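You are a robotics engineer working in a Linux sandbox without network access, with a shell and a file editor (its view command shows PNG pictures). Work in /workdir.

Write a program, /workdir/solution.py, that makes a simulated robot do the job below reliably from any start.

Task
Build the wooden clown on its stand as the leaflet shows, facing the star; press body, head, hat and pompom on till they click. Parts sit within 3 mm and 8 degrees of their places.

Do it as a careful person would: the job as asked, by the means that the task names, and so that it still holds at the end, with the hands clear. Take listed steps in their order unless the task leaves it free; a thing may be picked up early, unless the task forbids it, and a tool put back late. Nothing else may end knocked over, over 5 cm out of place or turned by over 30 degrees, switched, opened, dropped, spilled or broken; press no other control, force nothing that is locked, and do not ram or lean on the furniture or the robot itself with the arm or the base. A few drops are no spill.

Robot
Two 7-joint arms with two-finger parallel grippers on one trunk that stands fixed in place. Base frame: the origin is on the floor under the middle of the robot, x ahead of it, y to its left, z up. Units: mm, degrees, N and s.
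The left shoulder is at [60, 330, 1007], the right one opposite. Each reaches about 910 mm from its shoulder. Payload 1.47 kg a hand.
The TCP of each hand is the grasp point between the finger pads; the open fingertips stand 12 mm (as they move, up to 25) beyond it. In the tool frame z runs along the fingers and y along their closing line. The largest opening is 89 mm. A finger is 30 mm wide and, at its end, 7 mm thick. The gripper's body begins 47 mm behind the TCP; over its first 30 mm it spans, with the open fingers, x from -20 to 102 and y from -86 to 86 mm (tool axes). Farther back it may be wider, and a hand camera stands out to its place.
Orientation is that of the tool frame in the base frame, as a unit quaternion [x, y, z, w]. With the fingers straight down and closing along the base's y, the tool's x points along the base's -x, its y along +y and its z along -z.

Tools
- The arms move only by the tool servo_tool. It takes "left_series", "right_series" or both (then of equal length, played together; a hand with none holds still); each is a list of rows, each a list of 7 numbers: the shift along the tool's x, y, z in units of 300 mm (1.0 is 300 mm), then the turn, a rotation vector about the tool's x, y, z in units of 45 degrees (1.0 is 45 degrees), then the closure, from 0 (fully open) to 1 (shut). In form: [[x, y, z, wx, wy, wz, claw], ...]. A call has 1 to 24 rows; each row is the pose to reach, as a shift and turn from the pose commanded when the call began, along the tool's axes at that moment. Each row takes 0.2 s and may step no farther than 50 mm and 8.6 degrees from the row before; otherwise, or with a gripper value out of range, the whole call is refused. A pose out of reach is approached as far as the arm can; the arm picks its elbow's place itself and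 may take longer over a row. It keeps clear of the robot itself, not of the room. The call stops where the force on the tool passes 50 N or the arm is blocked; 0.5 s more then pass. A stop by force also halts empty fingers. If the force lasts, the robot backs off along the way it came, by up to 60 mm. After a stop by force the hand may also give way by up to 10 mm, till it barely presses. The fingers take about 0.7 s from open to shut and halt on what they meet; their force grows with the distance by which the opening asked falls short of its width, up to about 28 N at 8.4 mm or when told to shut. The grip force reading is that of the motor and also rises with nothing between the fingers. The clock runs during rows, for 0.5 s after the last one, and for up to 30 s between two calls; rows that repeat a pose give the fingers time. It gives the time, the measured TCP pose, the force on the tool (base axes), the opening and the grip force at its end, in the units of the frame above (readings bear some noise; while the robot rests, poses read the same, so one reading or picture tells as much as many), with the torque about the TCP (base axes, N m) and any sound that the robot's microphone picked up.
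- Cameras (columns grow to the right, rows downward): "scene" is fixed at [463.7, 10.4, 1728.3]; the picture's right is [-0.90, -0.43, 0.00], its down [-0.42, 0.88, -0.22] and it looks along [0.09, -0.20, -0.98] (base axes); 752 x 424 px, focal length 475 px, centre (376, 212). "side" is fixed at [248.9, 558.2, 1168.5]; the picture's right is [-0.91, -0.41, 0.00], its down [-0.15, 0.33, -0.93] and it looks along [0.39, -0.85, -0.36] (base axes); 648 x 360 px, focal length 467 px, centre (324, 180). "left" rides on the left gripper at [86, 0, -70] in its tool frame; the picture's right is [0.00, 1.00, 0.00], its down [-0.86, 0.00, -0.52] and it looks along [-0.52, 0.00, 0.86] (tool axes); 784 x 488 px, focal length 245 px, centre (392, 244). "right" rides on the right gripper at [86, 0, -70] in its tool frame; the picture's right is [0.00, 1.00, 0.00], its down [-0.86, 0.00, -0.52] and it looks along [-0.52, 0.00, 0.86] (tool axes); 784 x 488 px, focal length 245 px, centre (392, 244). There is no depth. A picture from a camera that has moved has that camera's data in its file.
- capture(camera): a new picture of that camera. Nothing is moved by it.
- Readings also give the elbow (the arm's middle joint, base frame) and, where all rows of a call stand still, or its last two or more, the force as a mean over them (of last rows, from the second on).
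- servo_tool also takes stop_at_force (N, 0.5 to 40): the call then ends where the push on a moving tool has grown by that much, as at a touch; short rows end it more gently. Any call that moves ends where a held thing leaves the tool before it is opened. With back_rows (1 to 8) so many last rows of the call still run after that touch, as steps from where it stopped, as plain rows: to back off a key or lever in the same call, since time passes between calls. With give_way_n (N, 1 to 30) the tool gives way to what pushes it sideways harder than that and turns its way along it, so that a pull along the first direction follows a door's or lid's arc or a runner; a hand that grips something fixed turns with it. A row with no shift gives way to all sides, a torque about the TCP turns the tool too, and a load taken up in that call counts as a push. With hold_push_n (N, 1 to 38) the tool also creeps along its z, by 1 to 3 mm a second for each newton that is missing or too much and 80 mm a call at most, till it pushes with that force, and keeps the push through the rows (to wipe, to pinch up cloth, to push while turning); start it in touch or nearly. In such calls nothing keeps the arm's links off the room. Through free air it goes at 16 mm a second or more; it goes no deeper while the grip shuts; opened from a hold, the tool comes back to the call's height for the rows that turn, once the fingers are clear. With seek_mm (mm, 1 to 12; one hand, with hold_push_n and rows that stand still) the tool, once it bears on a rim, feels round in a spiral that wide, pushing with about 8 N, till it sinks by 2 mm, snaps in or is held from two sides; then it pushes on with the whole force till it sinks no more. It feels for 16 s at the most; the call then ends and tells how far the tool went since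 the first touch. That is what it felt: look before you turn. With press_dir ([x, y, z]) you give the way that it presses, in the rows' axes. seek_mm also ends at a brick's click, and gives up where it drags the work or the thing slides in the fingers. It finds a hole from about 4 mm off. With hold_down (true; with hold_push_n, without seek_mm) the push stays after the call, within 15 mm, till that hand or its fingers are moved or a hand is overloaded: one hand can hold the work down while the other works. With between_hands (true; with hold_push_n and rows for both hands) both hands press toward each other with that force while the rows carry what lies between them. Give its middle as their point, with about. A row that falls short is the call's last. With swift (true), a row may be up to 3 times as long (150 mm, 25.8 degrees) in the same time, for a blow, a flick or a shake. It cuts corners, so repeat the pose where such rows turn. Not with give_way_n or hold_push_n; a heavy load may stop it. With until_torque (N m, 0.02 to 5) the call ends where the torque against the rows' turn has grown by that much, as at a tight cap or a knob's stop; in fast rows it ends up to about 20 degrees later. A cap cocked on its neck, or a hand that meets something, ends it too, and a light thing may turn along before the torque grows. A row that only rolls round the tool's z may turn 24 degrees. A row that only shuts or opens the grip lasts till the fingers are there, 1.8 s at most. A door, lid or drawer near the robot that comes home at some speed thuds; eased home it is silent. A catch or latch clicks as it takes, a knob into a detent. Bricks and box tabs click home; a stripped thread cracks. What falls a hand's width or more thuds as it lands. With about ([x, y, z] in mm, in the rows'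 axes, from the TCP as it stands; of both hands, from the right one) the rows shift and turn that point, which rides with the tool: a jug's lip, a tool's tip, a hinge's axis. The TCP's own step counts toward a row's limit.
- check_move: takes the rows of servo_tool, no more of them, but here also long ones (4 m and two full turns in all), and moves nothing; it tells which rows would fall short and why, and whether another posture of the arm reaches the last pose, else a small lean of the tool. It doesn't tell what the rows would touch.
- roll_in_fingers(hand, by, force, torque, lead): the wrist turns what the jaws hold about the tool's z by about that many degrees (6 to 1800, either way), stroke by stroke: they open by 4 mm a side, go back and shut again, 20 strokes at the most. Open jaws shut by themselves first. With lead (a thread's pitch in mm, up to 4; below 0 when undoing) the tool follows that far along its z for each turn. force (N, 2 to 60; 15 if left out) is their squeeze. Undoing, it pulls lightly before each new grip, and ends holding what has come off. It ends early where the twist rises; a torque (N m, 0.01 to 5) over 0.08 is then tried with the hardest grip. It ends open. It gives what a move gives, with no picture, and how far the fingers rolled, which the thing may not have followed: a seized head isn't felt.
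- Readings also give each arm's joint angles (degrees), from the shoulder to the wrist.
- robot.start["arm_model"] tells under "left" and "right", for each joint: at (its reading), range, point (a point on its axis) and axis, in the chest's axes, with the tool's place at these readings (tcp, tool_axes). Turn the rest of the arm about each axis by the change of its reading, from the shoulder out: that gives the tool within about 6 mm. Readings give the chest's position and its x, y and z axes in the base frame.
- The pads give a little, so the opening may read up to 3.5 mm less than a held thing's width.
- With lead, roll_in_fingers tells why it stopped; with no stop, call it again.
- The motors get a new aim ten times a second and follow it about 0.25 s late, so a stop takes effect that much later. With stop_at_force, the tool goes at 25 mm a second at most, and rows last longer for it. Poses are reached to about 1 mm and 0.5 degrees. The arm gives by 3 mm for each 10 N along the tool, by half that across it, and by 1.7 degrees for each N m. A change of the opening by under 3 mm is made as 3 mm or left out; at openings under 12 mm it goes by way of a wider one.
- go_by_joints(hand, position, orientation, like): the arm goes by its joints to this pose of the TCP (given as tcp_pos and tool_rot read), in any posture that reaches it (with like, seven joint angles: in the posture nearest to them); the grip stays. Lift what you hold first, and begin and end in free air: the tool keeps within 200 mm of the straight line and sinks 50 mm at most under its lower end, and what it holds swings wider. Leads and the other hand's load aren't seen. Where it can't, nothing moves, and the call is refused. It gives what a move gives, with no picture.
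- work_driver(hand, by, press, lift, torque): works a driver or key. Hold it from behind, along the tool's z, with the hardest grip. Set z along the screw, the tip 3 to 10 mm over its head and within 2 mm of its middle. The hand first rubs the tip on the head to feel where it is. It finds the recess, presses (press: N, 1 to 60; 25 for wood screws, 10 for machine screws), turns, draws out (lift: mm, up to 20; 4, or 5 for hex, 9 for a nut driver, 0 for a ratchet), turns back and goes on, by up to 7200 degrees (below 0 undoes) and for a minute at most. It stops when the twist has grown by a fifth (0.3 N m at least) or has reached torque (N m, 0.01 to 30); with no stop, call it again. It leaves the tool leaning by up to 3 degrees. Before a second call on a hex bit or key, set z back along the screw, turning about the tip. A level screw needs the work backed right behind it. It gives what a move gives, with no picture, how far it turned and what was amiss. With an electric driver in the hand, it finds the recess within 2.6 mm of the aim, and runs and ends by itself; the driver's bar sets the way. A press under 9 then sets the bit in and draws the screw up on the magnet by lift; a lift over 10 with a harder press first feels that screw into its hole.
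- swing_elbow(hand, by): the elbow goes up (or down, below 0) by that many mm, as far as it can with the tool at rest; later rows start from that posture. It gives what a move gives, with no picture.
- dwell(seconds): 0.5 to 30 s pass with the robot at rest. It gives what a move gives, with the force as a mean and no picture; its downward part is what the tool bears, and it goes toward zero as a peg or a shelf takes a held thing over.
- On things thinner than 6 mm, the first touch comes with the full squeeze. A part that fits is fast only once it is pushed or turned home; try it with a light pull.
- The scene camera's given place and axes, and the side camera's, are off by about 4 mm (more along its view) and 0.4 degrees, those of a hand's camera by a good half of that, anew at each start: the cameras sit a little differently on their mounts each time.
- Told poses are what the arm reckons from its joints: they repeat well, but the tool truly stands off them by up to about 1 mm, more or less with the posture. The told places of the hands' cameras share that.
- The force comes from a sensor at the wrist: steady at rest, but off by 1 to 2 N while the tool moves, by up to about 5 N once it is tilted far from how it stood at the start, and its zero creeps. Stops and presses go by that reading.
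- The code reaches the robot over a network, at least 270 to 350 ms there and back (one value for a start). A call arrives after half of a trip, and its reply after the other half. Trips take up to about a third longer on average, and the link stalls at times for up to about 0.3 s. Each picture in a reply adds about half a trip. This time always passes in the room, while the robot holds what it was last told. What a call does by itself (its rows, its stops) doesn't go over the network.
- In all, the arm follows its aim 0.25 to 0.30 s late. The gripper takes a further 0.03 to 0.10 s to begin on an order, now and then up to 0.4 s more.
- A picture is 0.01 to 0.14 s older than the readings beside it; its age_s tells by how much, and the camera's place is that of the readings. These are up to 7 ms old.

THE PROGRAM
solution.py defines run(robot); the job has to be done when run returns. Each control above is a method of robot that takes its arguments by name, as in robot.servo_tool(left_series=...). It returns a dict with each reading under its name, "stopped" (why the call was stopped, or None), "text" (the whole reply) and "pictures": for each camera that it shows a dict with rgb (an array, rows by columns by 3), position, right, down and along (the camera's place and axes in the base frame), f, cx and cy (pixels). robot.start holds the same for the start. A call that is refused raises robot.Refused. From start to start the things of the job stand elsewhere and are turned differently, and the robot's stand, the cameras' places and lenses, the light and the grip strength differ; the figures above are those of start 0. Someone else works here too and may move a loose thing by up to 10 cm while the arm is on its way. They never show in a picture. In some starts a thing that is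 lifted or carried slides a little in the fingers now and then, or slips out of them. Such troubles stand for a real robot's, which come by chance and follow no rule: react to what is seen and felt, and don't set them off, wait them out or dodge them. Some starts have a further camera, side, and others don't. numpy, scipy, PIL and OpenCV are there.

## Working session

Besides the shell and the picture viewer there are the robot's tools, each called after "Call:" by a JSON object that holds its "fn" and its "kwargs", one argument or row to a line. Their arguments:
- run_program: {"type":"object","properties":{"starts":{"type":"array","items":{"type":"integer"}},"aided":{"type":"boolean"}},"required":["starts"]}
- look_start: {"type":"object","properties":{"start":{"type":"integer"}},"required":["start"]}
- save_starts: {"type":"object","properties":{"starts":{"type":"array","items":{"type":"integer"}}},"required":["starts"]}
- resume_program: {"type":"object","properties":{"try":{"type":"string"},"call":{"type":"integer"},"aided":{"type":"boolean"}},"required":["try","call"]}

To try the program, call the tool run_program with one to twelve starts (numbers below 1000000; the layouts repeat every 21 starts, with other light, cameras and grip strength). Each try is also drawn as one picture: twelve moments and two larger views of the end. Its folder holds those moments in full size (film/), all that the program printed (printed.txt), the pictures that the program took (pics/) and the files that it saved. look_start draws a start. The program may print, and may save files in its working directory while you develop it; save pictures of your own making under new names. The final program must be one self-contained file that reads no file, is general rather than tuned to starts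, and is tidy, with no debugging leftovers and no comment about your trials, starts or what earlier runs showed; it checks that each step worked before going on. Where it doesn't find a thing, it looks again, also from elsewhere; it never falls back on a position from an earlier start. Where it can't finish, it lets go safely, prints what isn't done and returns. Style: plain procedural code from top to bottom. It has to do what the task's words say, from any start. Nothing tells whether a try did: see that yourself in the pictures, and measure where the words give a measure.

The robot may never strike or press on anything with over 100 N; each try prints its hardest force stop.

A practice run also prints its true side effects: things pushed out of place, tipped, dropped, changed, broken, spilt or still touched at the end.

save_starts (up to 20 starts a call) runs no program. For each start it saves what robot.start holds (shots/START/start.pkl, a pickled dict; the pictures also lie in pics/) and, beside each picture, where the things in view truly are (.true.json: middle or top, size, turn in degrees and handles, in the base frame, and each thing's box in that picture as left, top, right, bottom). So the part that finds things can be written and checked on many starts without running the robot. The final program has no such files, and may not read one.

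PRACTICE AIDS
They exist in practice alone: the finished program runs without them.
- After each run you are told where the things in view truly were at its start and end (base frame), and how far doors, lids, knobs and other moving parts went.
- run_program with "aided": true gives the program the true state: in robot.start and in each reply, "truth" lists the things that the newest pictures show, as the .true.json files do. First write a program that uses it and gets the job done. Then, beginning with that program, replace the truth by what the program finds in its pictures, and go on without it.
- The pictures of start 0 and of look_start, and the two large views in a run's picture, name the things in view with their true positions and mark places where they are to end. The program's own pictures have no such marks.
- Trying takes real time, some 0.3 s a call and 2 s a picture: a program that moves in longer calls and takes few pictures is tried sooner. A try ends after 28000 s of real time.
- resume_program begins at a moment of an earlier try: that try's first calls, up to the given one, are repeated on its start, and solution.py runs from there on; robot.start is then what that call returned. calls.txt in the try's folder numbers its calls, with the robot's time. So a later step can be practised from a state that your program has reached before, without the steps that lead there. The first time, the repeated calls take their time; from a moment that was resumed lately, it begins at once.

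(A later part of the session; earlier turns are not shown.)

```bash
cd /workdir && ls && wc -l src/*.py && ls runs | tail -20
```

```text
ba_dev.py
bal.py
bench.py
build.py
calfit.py
carry.py
crop.py
crops.py
dev.py
drops.py
e.py
e1.py
e2.py
e3.py
e4.py
e5.py
ed.py
feet.py
gaps.py
geo.py
grips.py
groups.py
hard.py
kin.py
lean.py
lg
lib0.py
lib1.py
mkexp.py
mkroom.py
mont.py
pics
pom.py
pom2.py
pom3.py
py
raw.py
rooms
runs
seats.py
shapefit.py
shapes.tpl
shapevals.pkl
shots
show_truth.py
slips.py
solution.py
src
src_014
src_015
src_016
src_017
src_018
src_019
src_020
src_024
src_025_before
src_029
src_030
start0
stress_tail.py
t1.py
t_carry.py
t_meet.py
t_meet2.py
t_rest.py
t_route.py
t_sw.py
tp.py
unused.py
v.py
when.py
x1.py
x2.py
x_collect.py
x_survey.py
   113 src/a_head.py
    28 src/a_log.py
    63 src/b_shapes.py
    44 src/b_shapes2.py
    90 src/b_shapes3.py
   297 src/c_vision.py
   267 src/c_vision2.py
   470 src/d_arms.py
   201 src/e_survey.py
   470 src/f_plan.py
   759 src/g_hands.py
   180 src/h_job.py
  2982 total
029_start120
030_start121
030_start122
030_start123
030_start124
030_start125
030_start126
030_start127
030_start128
030_start129
030_start130
030_start131
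030_start132
031_start132
032_start1
032_start11
032_start15
032_start19
032_start4
032_start8
```

```bash
cd /workdir && cat stress_tail.py && ./lg 032_start1 1 | tail -80
```

```text
_pick = pick
STRESS = np.random.default_rng(int(time.time()))
def pick(part, move):
    _pick(part, move)
    hand, kind = move['hand'], part['kind']
    arm = ARMS[hand]
    if part.get('dropped') or STRESS.random() > DROP_ODDS.get(kind, 0): return
    part['dropped'] = True
    count = 600
    axes = aim(STRESS.uniform(-90, 90, count), STRESS.uniform(0, 85, count), STRESS.uniform(0, 360, count))
    spots = STRESS.uniform((590, -330, 0), (770, 40, 0), (count, 3))
    tools = set_on_table(kind, axes @ arm['grip'][:3, :3], spots, STRESS.uniform(35, 70, count)) @ invert(arm['grip'])
    costs, postures = rate(hand, tools, np.full(count, arm['width'] + 14), obstacles_besides(part), 10)
    tilt = angle_between((tools @ arm['grip'])[:, :3, 2], part['pose'][:3, 2])
    costs = np.where(costs < 3, -np.minimum(tilt, 90) / 20 + 2 * STRESS.random(count), np.inf)
    park(OTHER[hand])
    for i in np.argsort(costs)[:min(6, np.isfinite(costs).sum())]:
        try:
            go_to(hand, tools[i], postures[i])
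        except NoWay:
            continue
        log('STRESS drop', kind, centre_of(part), 'tilt %.0f' % angle_between(part['pose'][:3, 2], UP))
        DEV['setbacks'] = DEV.get('setbacks', 0) - 1
        arm['load'] = None
        set_opening(hand, arm['width'] + 14)
        arm['load'] = part
        set_opening(hand, 0)
ACTIONS['pick'] = pick
DROP_ODDS = dict(shoe=0.6, frill=0.4, bead=0.4, body=1, arm=0.5, ruff=1, head=1, hair=1, hat=1, pompom=1, balloon=1)
[719|101] SETBACK the body slipped out of the right hand
[719|102] route right by [0, np.int32(47), np.int32(7), np.int32(1)] of 55 tries 3 room 20
[726|102] route right by [0, np.int32(47), np.int32(1)] of 56 tries 0 room 20
[732|103] route right by [0, np.int32(43), np.int32(1)] of 60 tries 0 room 20
[738|110] found again body [ 821. -262.1 764.4] score 1.44 <err [-0.1 -0.1 -0.5] tilt 0/0 yaw 180>
[738|110] route right by [0, np.int32(45), np.int32(1)] of 60 tries 0 room 20
[752|110] route right by [0, np.int32(50), np.int32(1)] of 58 tries 0 room 20
[758|113] inspected body score 1.46 <err [ 0. -0.1 -0.5] tilt 0/0 yaw -180>
[758|118] plan body right total 8.4 first 0.7 grips 378 103
[758|118] == body pick right tilt 30 width 58.4
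[758|118] route right by [0, np.int32(10), np.int32(1)] of 196 tries 4 room 20
[773|118] still there? body support 0.77 of 164 moved [ 0.1 0.2 -0. ] [-0. 0. 0.1] <err [ 0.2 0.1 -0.5] tilt 0/0 yaw -180>
[779|118] gripped body opening 56.6 of 58.4
[782|118] hold body 1 support 0.75 of 231 score 1.01 shift [-0.2 0.1 0.4] turn [ 0.1 -0.4 -0.2] <err [-0.1 -0.1 -1. ] tilt 1/0 yaw -180> 
[782|118] == body set down right tilt 30 width 58.4
[784|121] route right by [0, np.int32(89), np.int32(52), np.int32(1)] of 179 tries 230 room 20
[794|122] hold body 1 support 0.81 of 231 score 1.09 shift [-0. 0.1 0.2] turn [-0. -0.3 -0.1] <err [-0.2 -0. -0.4] tilt 0/0 yaw -180> 
[804|122] still there? body support 0.87 of 166 moved [-0.1 -0.9 0. ] [-0. 0. -0.3] <err [-0.2 0.1 -0.5] tilt 0/0 yaw 180>
[804|122] plan body right total 0.6 first 0.6 grips 378 69
[804|122] == body pick right tilt 45 width 37.6
[808|122] route right by [0, np.int32(41), np.int32(37), np.int32(1)] of 193 tries 0 room 20
[815|122] still there? body support 0.86 of 168 moved [-0.4 -0.1 0. ] [-0. 0. 0.1] <err [-0.6 0. -0.5] tilt 0/0 yaw 180>
[822|122] gripped body opening 37.6 of 37.6
[824|123] hold body 1 support 0.83 of 183 score 1.10 shift [0. 0. 0.1] turn [-0.2 0.2 0.3] <err [-0.7 -0.3 0.2] tilt 0/0 yaw 179> 
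[824|123] == body mount right tilt 45 width 37.6
[824|123] route right by [0, np.int32(82), np.int32(142), np.int32(1)] of 218 tries 14 room 20
[835|124] still there? stand support 0.80 of 39 moved [-0.1 0.3 0. ] [ 0. -0. -0.1] <err [-0.8 0.3 -0.3] tilt 0/0 yaw -1>
[841|125] route left by [0, np.int32(2), np.int32(19), np.int32(1)] of 50 tries 14 room 20
[850|125] hold body 3 support 0.88 of 484 score 1.35 shift [0.1 0.1 0. ] turn [-0.2 0.1 0.2] <err [-0.5 0.3 0.3] tilt 0/0 yaw 179> 
[850|125] fitted body 0.88/484 <err [-0.5 0.3 0.3] tilt 0/0 yaw 179> stand 0.92/293 <err [-0.7 0.3 -0.3] tilt 0/0 yaw -0> 
[850|125] line up: shift [-0.3 1. -9.7] swing 0.3
[853|126] hold body 2 support 0.87 of 344 score 1.29 shift [-0.1 -0.1 -0. ] turn [ 0. -0. 0.2] <err [ 0.3 0.4 -0.4] tilt 0/0 yaw 179> 
[853|126] fitted body 0.86/344 <err [ 0.2 0.3 -0.5] tilt 0/0 yaw 179> stand 0.88/187 <err [-0.6 0.4 -0.3] tilt 0/0 yaw -0> 
[853|126] line up: shift [0.2 0.1 0.1] swing 0.4
[859|126] entered at tap 0
[860|126] hold body 2 support 0.84 of 334 score 1.26 shift [ 0.2 0.1 -0.2] turn [ 0.1 -0. -0.2] <err [ 0.2 -0.3 0.6] tilt 0/0 yaw 179> 
[860|126] fitted body 0.84/334 <err [ 0.1 -0.1 0.5] tilt 0/0 yaw 179> stand 0.91/154 <err [-0.5 0.2 -0.3] tilt 0/0 yaw -1> 
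[860|126] descended body side 0.6 height 1.3 of 0 tilt 0.3 spin -0.0 hand [ 0.8 -0.7 1.1] F [-1.6 -0.4 1.2]
[874|126] pressed F [ 0.4 0.8 21.3] moved [ 0.5 0.3 -6.2] asked [ -3.9 -0.7 -22. ] 
[880|127] fitted body 0.76/418 <err [-0.3 0.8 0.3] tilt 0/0 yaw 180> stand 0.94/180 <err [ 0.3 -0.1 -0.2] tilt 0/0 yaw -1> 
[880|127] SEAT body side 0.7 height 0.0 tilt 0.3 spin 0.1 has not clicked TRUE [ 0.7 1.2 97. ] size [57.0, 38.0, 76.0] tilt 0 yaw -180
[889|127] route right by [0, np.int32(48), np.int32(1)] of 57 tries 4 room 20
[896|128] route right by [0, np.int32(42), np.int32(26), np.int32(1)] of 58 tries 10 room 20
[905|128] fitted body 0.74/574 <err [-0.6 0.4 0.2] tilt 0/0 yaw 180> stand 0.89/143 <err [ 0.1 -0.5 -0.2] tilt 0/0 yaw -1> 
[905|128] hanging support 0.93 against 0.74 <err [-0.6 0.3 0.2] tilt 0/0 yaw -0>
[905|128] SEAT body side 0.4 height -0.1 tilt 0.0 spin -179.9 sits askew TRUE [ 0.7 1.2 97. ] size [57.0, 38.0, 76.0] tilt 0 yaw -180
[905|129] plan touch body right cost 0.9 tilt 15
[905|129] route right by [0, np.int32(129), np.int32(1)] of 192 tries 0 room 20
[914|129] still there? body support 0.90 of 161 moved [ 0.1 -0.1 -0.1] [-0.1 -0.2 -0.1] <err [-0.6 0.2 0.1] tilt 0/0 yaw -1>
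[920|129] gripped body opening 37.2 of 37.6
[946|129] pressed F [ 1.6 1.8 46. ] moved [ 1.4 0.3 -4.2] asked [ -2.7 1.3 -35.2] 
[951|129] route right by [0, np.int32(35), np.int32(39), np.int32(1)] of 44 tries 9 room 20
[962|130] route right by [0, np.int32(54), np.int32(1)] of 62 tries 4 room 20
[969|130] fitted body 0.11/560 <err [ 28.1 150.4 -1.5] tilt 0/0 yaw -86> stand 0.07/208 <err [ 28.7 152.4 -0.2] tilt 0/0 yaw 93> 
[969|130] SETBACK the stand is not where it was
[969|132] route right by [0, np.int32(4), np.int32(41), np.int32(1)] of 68 tries 28 room 20
[980|133] route right by [0, np.int32(13), np.int32(1)] of 61 tries 0 room 20
[986|133] route right by [0, np.int32(29), np.int32(1)] of 61 tries 2 room 20
[993|134] route right by [0, np.int32(88), np.int32(1)] of 212 tries 0 room 20
[1010|134] route right by [0, np.int32(184), np.int32(1)] of 206 tries 3 room 20
[1017|134] route right by [0, np.int32(27), np.int32(1)] of 208 tries 2 room 20
[1022|135] route right by [0, np.int32(79), np.int32(1)] of 213 tries 0 room 20
[1042|135] route left by [0, np.int32(3), np.int32(1)] of 209 tries 0 room 20
[1053|135] route left by [0, np.int32(3), np.int32(1)] of 199 tries 0 room 20
[1067|137] SETBACK the stand is nowhere to be seen
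[1073|138] route right by [0, np.int32(3), np.int32(1)] of 59 tries 0 room 20
[1079|138] route right by [0, np.int32(24), np.int32(1)] of 57 tries 0 room 20
[1099|140] route right by [0, np.int32(34), np.int32(1)] of 200 tries 2 room 20
[1104|140] route right by [0, np.int32(207), np.int32(1)] of 208 tries 3 room 20
[1110|140] route right by [0, np.int32(6), np.int32(1)] of 208 tries 4 room 20
[1128|140] route left by [0, np.int32(3), np.int32(1)] of 205 tries 0 room 20
[1138|141] route left by [0, np.int32(87), np.int32(1)] of 200 tries 0 room 20
[1153|143] SETBACK the stand is nowhere to be seen
[1159|144] route right by [0, np.int32(4), np.int32(1)] of 58 tries 2 room 20
[1183|146] route right by [0, np.int32(4), np.int32(1)] of 209 tries 1 room 20
[1188|146] route right by [0, np.int32(157), np.int32(1)] of 210 tries 0 room 20
[1194|146] route right by [0, np.int32(90), np.int32(1)] of 201 tries 3 room 20
[1215|146] route left by [0, np.int32(7), np.int32(1)] of 203 tries 3 room 20
[1224|147] route left by [0, np.int32(43), np.int32(1)] of 200 tries 2 room 20
[1239|149] SETBACK the stand is nowhere to be seen
```

```bash
cd /workdir && cat src/a_head.py src/h_job.py src/e_survey.py
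```

```text
"""Builds the wooden clown on its stand.

The hand cameras survey the table and calibrate themselves, and a model of every part is fitted
to the pictures.  Each part is then picked up, passed to the other hand or set down again where
the first grip does not suit its place, lined up over its peg while the free hand watches,
lowered by feel, pressed home if it clicks, and checked.

Units are mm, degrees and N.  A pose is a 4 x 4 matrix in the base frame.
"""
import cv2
import numpy as np
from scipy import ndimage
from scipy.sparse.csgraph import dijkstra
from scipy.spatial import ConvexHull, KDTree
from scipy.spatial.transform import Rotation

HANDS = ('right', 'left')
OTHER = {'right': 'left', 'left': 'right'}
FULL_OPENING = 88.9
UP = np.array([0.0, 0.0, 1.0])
RNG = np.random.default_rng(0)

# The leaflet: each part's seats on the stand (x, y, z, turn), how far its peg goes in, and what carries it.
STEPS = dict(
    shoe=dict(seats=((-15, 0, 14.5, 0), (15, 0, 14.5, 0)), entry=59.5, carrier='stand'),
    frill=dict(seats=((-15, 0, 26.8, 0), (15, 0, 26.8, 0)), entry=47.2, carrier='stand'),
    bead=dict(seats=((-15, 0, 35, 0), (15, 0, 35, 0)), entry=39, carrier='stand'),
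    body=dict(seats=((0, 0, 59.6, 0),), entry=14.4, carrier='stand'),
    arm=dict(seats=((-19, 0, 98.2, 180), (19, 0, 98.2, 0)), entry=10.4, carrier='body'),
    ruff=dict(seats=((0, 0, 113, 0),), entry=22.5, carrier='body'),
    head=dict(seats=((0, 0, 122.4, 0),), entry=13.2, carrier='body'),
    hair=dict(seats=((0, 0, 162.4, 0),), entry=20, carrier='head'),
    hat=dict(seats=((0, 0, 170.6, 0),), entry=11.8, carrier='head'),
    pompom=dict(seats=((0, 0, 196.6, 0),), entry=7, carrier='hat'),
    balloon=dict(seats=((42, 28, 2.4, 0),), entry=11.6, carrier='stand'))
CLICKING = dict(body=(52.8, 8), head=(39.9, 5.8), hat=(25.9, 5), pompom=(16, 0))   # top face and width of the peg on it
LOOSE = ('shoe', 'frill', 'bead', 'ruff', 'hair', 'balloon')
ROUND = ('frill', 'bead', 'ruff', 'hair', 'hat', 'pompom', 'balloon')
TWO_SIDED = ('frill', 'bead', 'ruff', 'hair')

LINK = {}      # the robot, and how many clicks it has heard
ARMS = {}      # for each hand: its kinematic chain, its readings, its camera and what it holds
ROOM = {}      # table, wall, leaflet and clutter, as surveyed
THINGS = []    # the stand, the rack and the parts, as last seen


# ---------------------------------------------------------------- poses

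def frame(position=(0, 0, 0), rotation=np.eye(3)):
    """A pose, or an array of poses, from positions and rotation matrices."""
    position, rotation = np.asarray(position, float), np.asarray(rotation, float)
    pose = np.zeros(np.broadcast_shapes(position.shape[:-1], rotation.shape[:-2]) + (4, 4))
    pose[..., :3, :3], pose[..., :3, 3], pose[..., 3, 3] = rotation, position, 1
    return pose


def turn(axes, *angles):
    """Rotation matrices for successive turns about the moving axes, as in turn('ZY', 90, 45)."""
    angles = np.stack(np.broadcast_arrays(*angles), -1)
    matrices = Rotation.from_euler(axes, angles.reshape(-1, len(axes)), degrees=True).as_matrix()
    return matrices.reshape(angles.shape[:-1] + (3, 3))


def from_vector(vector):
    return Rotation.from_rotvec(vector, degrees=True).as_matrix()


def to_vector(rotation):
    return Rotation.from_matrix(rotation).as_rotvec(degrees=True)


def invert(pose):
    back = np.swapaxes(pose[..., :3, :3], -1, -2)
    return frame(-(back @ pose[..., :3, 3:])[..., 0], back)


def apply(pose, points):
    """Points (n x 3) carried by a pose, or by each of several poses."""
    return points @ np.swapaxes(pose[..., :3, :3], -1, -2) + pose[..., None, :3, 3]


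def shifted(pose, shift):
    return frame(pose[..., :3, 3] + shift, pose[..., :3, :3])


def backed(tools, distance):
    return shifted(tools, -distance * tools[..., :3, 2])


def length(vectors):
    return np.sqrt((np.asarray(vectors) ** 2).sum(-1))


def unit(vectors):
    return vectors / (length(vectors)[..., None] + 1e-12)


def angle_between(a, b):
    return np.degrees(np.arccos(np.clip((unit(a) * unit(b)).sum(-1), -1, 1)))


def swing_between(a, b):
    """The least turn that takes one direction to another."""
    return from_vector(unit(np.cross(a, b)) * angle_between(a, b)[..., None])


def heading(vector):
    return np.degrees(np.arctan2(vector[..., 1], vector[..., 0]))


def aim(azimuth, tilt, roll=0.0):
    """Tool axes with the fingers tilted from straight down towards an azimuth; camera uppermost at no roll."""
    return turn('ZY', azimuth, -np.asarray(tilt)) @ np.diag([1.0, -1.0, -1.0]) @ turn('Z', roll)
# ---------------------------------------------------------------- the job

ACTIONS = {'pick': pick, 'pass': pass_over, 'set down': set_down, 'mount': mount, 'shove': shove}


def free_seats(kind):
    taken = [thing['seat'][0, 3] for thing in placed_things() if thing['kind'] == kind]
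    return [seat for seat in seats_of(kind) if seat[0, 3] not in taken]


def unfinished(kind):
    """The parts of a kind that are still to be worked on, the most pressing first."""
    parts = [thing for thing in THINGS if thing['kind'] == kind
             and ('seat' not in thing or thing['fault'] and thing.get('corrections', 0) + thing.get('searches', 0) < 5)]
    return sorted(parts, key=lambda part: (not holder_of(part), 'seat' not in part, part.get('setbacks', 0) // 3,
                                           not part.get('fallen'), not part.get('lost')))


def needs_a_look(part):
    doubtful = part['kind'] in MARKED or part.get('fallen') or part['score'] < SURE[part['kind']]
    return doubtful and not part.get('looked') and not holder_of(part)


def carry_out(part, moves):
    for move in moves:
        DEV['tag'] = part['kind'] + ' ' + move['action']; log('==', DEV['tag'], move['hand'], 'tilt %.0f' % angle_between((move.get('place', np.eye(4)) @ move.get('grip', move.get('tool')))[:3, 2], -UP), 'width', move.get('width'))  # DEV
        ACTIONS[move['action']](part, move)
    for arm in ARMS.values():
        arm['barred'] = []


def set_aside(part):
    """Takes a part of a later step out of the way, if it lies where the growing clown would hem it in."""
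    empty_hands()
    stand = the('stand')
    if stand.get('lost') or part.get('lost') or length((centre_of(part) - centre_of(stand))[:2]) > 150:
        return
    moves = plan_aside(part)
    if moves and needs_a_look(part):
        inspect(part)
        return set_aside(part)
    carry_out(part, moves)


def move_balloon(part):
    """Plants the balloon in another hole of its rack, if that lets a hand get at a part; tells whether it does."""
    balloon, step = the('balloon'), STEPS['balloon']
    former, costs = balloon['pose'], {}
    if (balloon is part or balloon.get('lost') or 'seat' in balloon or balloon.get('moves', 0) > 2 or former[2, 2] < 0.9
            or length(centre_of(balloon) - centre_of(part)) > 220 or the('rack').get('lost')):
        return False
    for along in RACK_HOLES:
        balloon['pose'] = the('rack')['pose'] @ frame((along, 0, 2.4))
        if length(balloon['pose'][:3, 3] - former[:3, 3]) > 30:
            costs[along] = pick_cost(part) + pick_cost(balloon)
    balloon['pose'] = former
    if not np.isfinite(min(costs.values())):
        return False
    log('move balloon', costs)  # DEV
    STEPS['balloon'] = dict(seats=((min(costs, key=costs.get), 0, 2.4, 0),), entry=13.6, carrier='rack')
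    try:
        work(['balloon'])
    finally:
        STEPS['balloon'] = step
        balloon.pop('seat', None)
        balloon.update(moves=balloon.get('moves', 0) + 1, corrections=0, misses=0, tries=0)
        part['misses'] = 0
    return True


def check_clown():
    """Looks the clown over for parts that have been turned or knocked off since they were placed."""
    DEV['tag'] = 'check'  # DEV
    middle = 97 if 'seat' in the('body') else 40
    for kinds, height, slopes in ((('pompom',), 180, (65, 65)),
                                  (('shoe', 'arm', 'head', 'balloon'), middle, (70, 70, 45))):
        parts = [part for part in placed_things() if part['kind'] in kinds]
        pictures = views_of(the('stand')['pose'][:3, 3] + height * UP, slopes, parts) if parts else []
        for part in parts if pictures else []:
            part['corrections'] = 1
            judge_seat(part, pictures)


def advance(part):
    """Does the next thing that a part needs."""
    for thing in THINGS:
        if thing.get('lost') and (thing['pose'] is not None or thing is part or thing['kind'] == 'stand'):
            return find_again(thing)
    if ROOM.pop('jostled', False):
        return check_clown()
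    if 'seat' in part:
        return put_right(part)
    empty_hands(but=part)
    if needs_a_look(part):
        return inspect(part)
    hand = holder_of(part)
    failures = part.get('setbacks', 0) - ARMS[hand]['since'] if hand else 0
    seats = [place_of(part['kind'], seat) for seat in free_seats(part['kind'])]
    moves = plan_moves(part, seats, failures > 2) if (failures < 6 if hand else part.get('misses', 0) < 4) else []
    if not moves and hand:
        return put_away(hand)
    if not moves and not part.get('looked'):
        return inspect(part)
    if not moves:
        moves = plan_shove(part, obstacles_besides(part))
        if not (moves and moves[0]['frees'] and part.get('shoves', 0) < 2) and move_balloon(part):
            return
    if not moves:
        raise Setback('no hand gets at the %s' % part['kind'])
    carry_out(part, moves)


def attempt(action, *arguments):
    """Does something and tells whether it worked.  What went wrong is printed."""
    try:
        action(*arguments)
    except (Setback, LINK['robot'].Refused, LookupError, ValueError) as setback:
        log('SETBACK', setback)  # DEV
        DEV['setbacks'] = DEV.get('setbacks', 0) + 1  # DEV
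        if not isinstance(setback, Setback): import traceback; log('EXCEPTION', traceback.format_exc())  # DEV
        print(setback)
        return False
    return True


def insist(action, *arguments):
    """Attempts something till it works, three times at most; tells whether it did."""
    return any(attempt(action, *arguments) for _ in range(3))


def work(kinds):
    """Works on the earliest part of some steps that needs it; tells whether they all come to sit as they should."""
    while True:
        due = [part for kind in kinds for part in unfinished(kind)]
        if not due:
            return True
        if DEV.get('setbacks', 0) > 26 or LINK['time'] > 6000: return False  # DEV
        due[0]['tries'] = due[0].get('tries', 0) + 1
        if due[0]['tries'] > 40 or any(thing.get('lost') and thing.get('searches', 0) > 2 for thing in THINGS):
            return False
        if not attempt(advance, due[0]):
            due[0]['setbacks'] = due[0].get('setbacks', 0) + 1


def review(kinds):
    """Checks the clown and mends it, till nothing more has to be mended; tells whether the work can go on."""
    for _ in range(3):
        insist(check_clown)
        corrections = sum(part.get('corrections', 0) for part in THINGS)
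        if not work(kinds):
            return False
        if corrections == sum(part.get('corrections', 0) for part in THINGS):
            break
    return True


def build():
    """Follows the leaflet step by step, with a review before the body covers the shoes and another at the end."""
    kinds = list(STEPS)
    for done, kind in enumerate(kinds, 1):
        for part in [thing for thing in THINGS if thing['kind'] in kinds[done:-1]]:
            attempt(set_aside, part)
        if not work(kinds[:done]) or kind in ('bead', 'balloon') and not review(kinds[:done]):
            return


def run(robot):
    LINK['robot'] = robot
    build_models()
    build_colour_table()
    load_arms(robot.start)
    if insist(survey, robot.start):
        attempt(build)
    for hand in HANDS:
        insist(put_away, hand)
        insist(park, hand)
    left = [thing for thing in THINGS if thing['kind'] in STEPS and ('seat' not in thing or thing['fault'])]
    for part in left:
        print('not done: the %s %s' % (part['kind'], part['fault'] if 'seat' in part else 'is not mounted'))
    print('the clown is built' if THINGS and not left else 'the clown is not finished')
# ---------------------------------------------------------------- survey

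SURVEY_VIEWS = {       # TCP, azimuth, tilt and roll: varied enough to calibrate the cameras
    'right': [((560, -340, 905), 0, 25, 0), ((620, -300, 905), 0, 8, -75), ((710, -330, 905), -5, 40, 0),
              ((620, -190, 905), 5, 68, 0), ((700, -120, 905), 18, 35, 0), ((580, -170, 905), 0, 8, 75)],
    'left': [((560, 190, 905), -5, 25, 0), ((620, 150, 905), -10, 8, -75), ((710, 160, 905), -10, 40, 0),
             ((610, 40, 905), -15, 68, 0), ((700, -10, 905), -25, 35, 0), ((570, 20, 905), -20, 8, 75)]}
PARKING = {'right': frame((400, -330, 1090), aim(5, 20)), 'left': frame((420, 380, 1080), aim(0, 20))}


def park(hand):
    """Takes an empty hand out of the way, after the other one if that hems it in; a load stays over the table."""
    arm, other = ARMS[hand], ARMS[OTHER[hand]]
    if arm['load'] is None and np.abs(arm['joints'] - arm['parked']).max() > 15:
        try:
            travel(hand, arm['parked'])
        except NoWay:
            aside = frame((560, other['pivots'][0][1], 950), other['pose'][:3, :3])
            aside = inverse(OTHER[hand], aside, other['joints'])[0][0]
            travel(OTHER[hand], other['parked'] if other['load'] is None else aside)
            travel(hand, arm['parked'])


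def measure_room(pictures):
    """Finds the table's front edge, the wall at its right and the foot of the leaflets."""
    xs, ys = np.arange(400, 920, 2.0), np.arange(-800, 300, 2.0)
    spots = np.stack(np.broadcast_arrays(xs[:, None], ys, ROOM['top']), -1)
    votes, views = 0, 1e-9
    for picture in pictures:
        index, seen = index_at(picture, spots)
        weight = seen / project(picture, spots)[1] ** 2
        votes, views = votes + weight * MODELS['colours'][index, TABLE], views + weight
    table = cv2.morphologyEx((votes / views > 0.5).astype(np.uint8), cv2.MORPH_OPEN, np.ones((7, 7)))
    count, labels, sizes, _ = cv2.connectedComponentsWithStats(table)
    table = labels == 1 + sizes[1:, cv2.CC_STAT_AREA].argmax() if count > 1 else table
    wide = np.flatnonzero(table.sum(0) > 50)
    if len(wide) < 120:
        return
    ends = ndimage.grey_closing(xs[::-1][table[::-1].argmax(0)][wide], 41)
    ends = np.maximum(ndimage.grey_erosion(ends, 15), np.median(ends) - 45)
    ROOM.update(wall=ys[wide[0]] - 2, front=np.median(xs[table[:, wide].argmax(0)]) - 8, leaflet=(ys[wide], ends))


def measure_clutter(pictures):
    """Fills with points the space over the table that no picture shows to be empty or taken by a known thing."""
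    cells = np.moveaxis(np.mgrid[ROOM['front'] + 15:850:4, ROOM['wall'] + 15:400:4, 4:120:4], 0, -1) + ROOM['top'] * UP
    empty, views = 0, 0
    for picture in pictures:
        known = ~uncovered(picture, bodies_in(picture, THINGS)[2:])
        plain = (MODELS['colours'][picture['index'], TABLE] > 0.5) | (cv2.dilate(np.uint8(known), np.ones((4, 4))) > 0)
        free, seen = index_at(dict(picture, index=plain), cells)
        eye = picture['pose'][:3, 3]
        behind = eye + (cells - eye) * ((eye[2] - ROOM['top']) / np.maximum(eye[2] - cells[..., 2:], 1))
        seen &= free | ((behind[..., 0] > ROOM['front'] + 12) & (room_gap(behind + 10 * UP) > 7))
        empty, views = empty + (free & seen), views + seen
    full = empty < 0.15 * views + 0.5 * (views < 6)
    full[..., 0] = ndimage.binary_opening(full[..., 0] & (views[..., 0] > 1), np.ones((2, 2)))
    for level in range(1, full.shape[2]):
        below = full[..., level - 1]
        full[..., level] &= below | ndimage.binary_dilation(below) & (views[..., level] > 2)
    ROOM['clutter'] = cells[full & ~ndimage.binary_erosion(full, border_value=1)]


def blind_costs(eyes, target, things):
    """For each place of an eye, a cost for how much of some things near a spot, and of their marks, is hidden."""
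    costs = np.zeros(len(eyes))
    near = [thing for thing in known_things() if length(centre_of(thing) - target) < 150]
    hands = [(hand_pieces(ARMS[hand]['opening']), ARMS[hand]['pose']) for hand in HANDS if ARMS[hand]['load']]
    for thing in things:
        model = MODELS[thing['kind']]
        bodies = hands + [(MODELS[other['kind']]['core'], other['pose']) for other in near if other is not thing]
        points = apply(thing['pose'], model['points'])
        for point in points[np.argsort(length(points - target))[:240:40]]:
            hidden = first_hits(point, unit(eyes - point), bodies)[0] < length(eyes - point)
            costs += hidden * (1 if thing is things[0] else 1 / len(things))
        if 'marks' in model and thing is things[0]:
            shown, bodies = 0, bodies + [(model['core'], thing['pose'])]
            facings = model['facings'] @ thing['pose'][:3, :3].T
            for point, facing in zip(apply(thing['pose'], model['marks'][:10]), facings):
                ways = unit(eyes - point)
                shown += np.maximum(0, ways @ facing) * (first_hits(point, ways, bodies)[0] > length(eyes - point))
            costs += 4 * np.maximum(0, 1 - shown / 2)
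    return costs


def best_looks(hand, looks, target, ideal, things, apart, coming):
    """The best ten of some looks at a spot for which the arm is free, and its postures.

    A look is the azimuth and slope of the line of sight, the camera's roll, its range, and where it shows the spot.
    """
    azimuths, slopes, rolls, ranges, right, down = looks.T
    sights = unit(np.c_[right, down, np.ones(len(looks))])
    axes = aim(azimuths, slopes, rolls)
    ways, eyes = axes[:, :, 2], target - axes[:, :, 2] * ranges[:, None]
    poses = frame(eyes, axes @ swing_between(sights, UP)) @ invert(CAMERA_MOUNT)
    heights = room_gap(apply(poses, hand_points(FULL_OPENING)[::25])).min(1)
    joints, reached = inverse(hand, poses)
    costs = (angle_between(ways, ideal) / 25 + ranges / 40 + np.maximum(0, 55 - heights) / 30 + 2 * strain(joints)
             + np.abs(joints - ARMS[hand]['joints']).max(1) / 120 + blind_costs(eyes, target, things))
    for picture in apart:
        costs += np.maximum(0, 65 - angle_between(ways, target - picture['pose'][:3, 3])) / 12
    order, obstacles, free = np.argsort(costs), all_obstacles(), []
    order = order[(reached & (heights > 18) & (poses[:, 0, 3] > 340))[order]]
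    while len(order) and len(free) < 10:
        batch, order = order[:30], order[30:]
        for posture in [None, *coming]:
            batch = batch[free_gaps(hand, joints[batch], obstacles, posture) > 18] if len(batch) else batch
        free += list(batch)
    DEV['vantages'] = [(costs[i], ranges[i], slopes[i], azimuths[i]) for i in free[:3]] + DEV['vantages'] if len(looks) < 1000 else [(costs[i], ranges[i], slopes[i], azimuths[i]) for i in free]  # DEV
    return looks[free[:10]], joints[free[:10]]


def vantages(hand, target, ideal, *wishes, count=1200):
    """Free postures from which a hand's camera looks at a spot about along an ideal direction, the best first."""
    spread = RNG.choice([1, 3], count)
    ways = unit(ideal) + RNG.normal(0, 0.22, (count, 3)) * spread[:, None]
    low, high = (-360, 0, -360, 105, -0.35, -0.45), (360, 110, 360, 300, 0.35, 0.05)
    looks = np.c_[heading(ways), angle_between(ways, -UP), RNG.uniform(-180, 180, count),
                  RNG.uniform(105, 150 + 50 * spread), RNG.uniform(low[4:], high[4:], (count, 2))]
    looks, rough = best_looks(hand, looks, target, ideal, *wishes)
    if not len(looks):
        return []
    nearby = np.resize(looks, (400, 6)) + RNG.normal((0, 0, 0, -25, 0, 0), (8, 8, 15, 30, 0.12, 0.12), (400, 6))
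    return [*best_looks(hand, np.r_[looks, np.clip(nearby, low, high)], target, ideal, *wishes)[1][:3], *rough]


def watch(hand, target, ideal, things, apart, coming=()):
    """Takes a picture that shows a spot and some things well, and not as other pictures do.

    The place stays free when the other arm takes some coming postures.
    """
    postures = vantages(hand, target, ideal, things, apart, coming)
    for i, posture in enumerate(postures):
        try:
            travel(hand, posture, 40 + 5 * i)
        except NoWay:
            continue
        log('watch', hand, 'no. %d cost %.1f range %.0f slope %.0f azimuth %.0f' % (i, *DEV['vantages'][i]))  # DEV
        return snapshot(hand)
    raise NoWay('the %s hand finds no place to look from' % hand)


def sweep(jitter=0.0):
    """Pictures of the whole table from high up."""
    pictures = []
    for hand in HANDS:
        park(OTHER[hand])
        for position, azimuth, tilt, roll in SURVEY_VIEWS[hand]:
            for rise in (0, 50, 100):
                spot = np.maximum(position + RNG.uniform(-jitter, jitter, 3), (0, ROOM['wall'] + 175, 0))
                pose = frame(spot + rise * UP, aim(azimuth, tilt, roll))
                joints, reached = inverse(hand, pose)
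                if reached[0] and free_gaps(hand, joints, all_obstacles())[0] > 10:
                    travel(hand, joints[0])
                    pictures.append(snapshot(hand))
                    break
        park(hand)
    return pictures


def take_stock(pictures):
    """Looks for everything; what is not found for certain counts as lost."""
    for thorough in (False, True):
        for kind in SEARCH_ORDER:
            if sum(thing['kind'] == kind for thing in THINGS) < SEARCH_ORDER.count(kind):
                thing = look_for(pictures, kind, THINGS, seeds=16 if thorough else 4)
                if thing and thing['score'] > SURE[kind] - 0.2 * thorough:
                    THINGS.append(thing)


def survey(start):
    """Looks the table over with both hands: calibrates their cameras, measures the room and finds the things."""
    ROOM.update(top=740.0, front=490.0, wall=-480.0, leaflet=([0], [845.0]),
                clutter=np.mgrid[490:850:25, -600:400:25, 860:861].reshape(3, -1).T)
    THINGS.clear()
    scene = picture_from(start['pictures']['scene'])
    develop(scene, table_colour([scene]))
    measure_room([scene])
    for hand in HANDS:
        ARMS[hand]['parked'] = inverse(hand, PARKING[hand])[0][0]
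    park(HANDS[1])
    study(sweep())


def study(pictures):
    """Learns the cameras' colours and mounts, the room and the things from the pictures of a sweep."""
    for hand in HANDS:
        ARMS[hand]['table'] = table_colour([picture for picture in pictures if picture['hand'] == hand])
    for picture in pictures:
        develop(picture, ARMS[picture['hand']]['table'])
    fit(pictures, [], [], reaches=(16, 10, 6, 3, 2), calibrate=True)
    measure_room(pictures)
    take_stock(pictures)
    marks = [thing for thing in THINGS if thing['kind'] in ('stand', 'bead', 'hat', 'shoe', 'body')]
    fit(pictures, marks, [leeway_at_rest(thing) for thing in marks], [thing for thing in THINGS if all(
        thing is not mark for mark in marks)], (3, 2, 2), calibrate=True)
    measure_clutter(pictures)
    for kind in SEARCH_ORDER:
        if sum(thing['kind'] == kind for thing in THINGS) < SEARCH_ORDER.count(kind):
            THINGS.append(dict(kind=kind, pose=None, lost=True, score=0))
    log('room', ROOM['front'], ROOM['wall'], ROOM['leaflet'][1].min(), 'clutter', len(ROOM['clutter']), 'found', len(known_things()), ' '.join('%s %.2f' % (t['kind'], t['score']) for t in THINGS))  # DEV
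```

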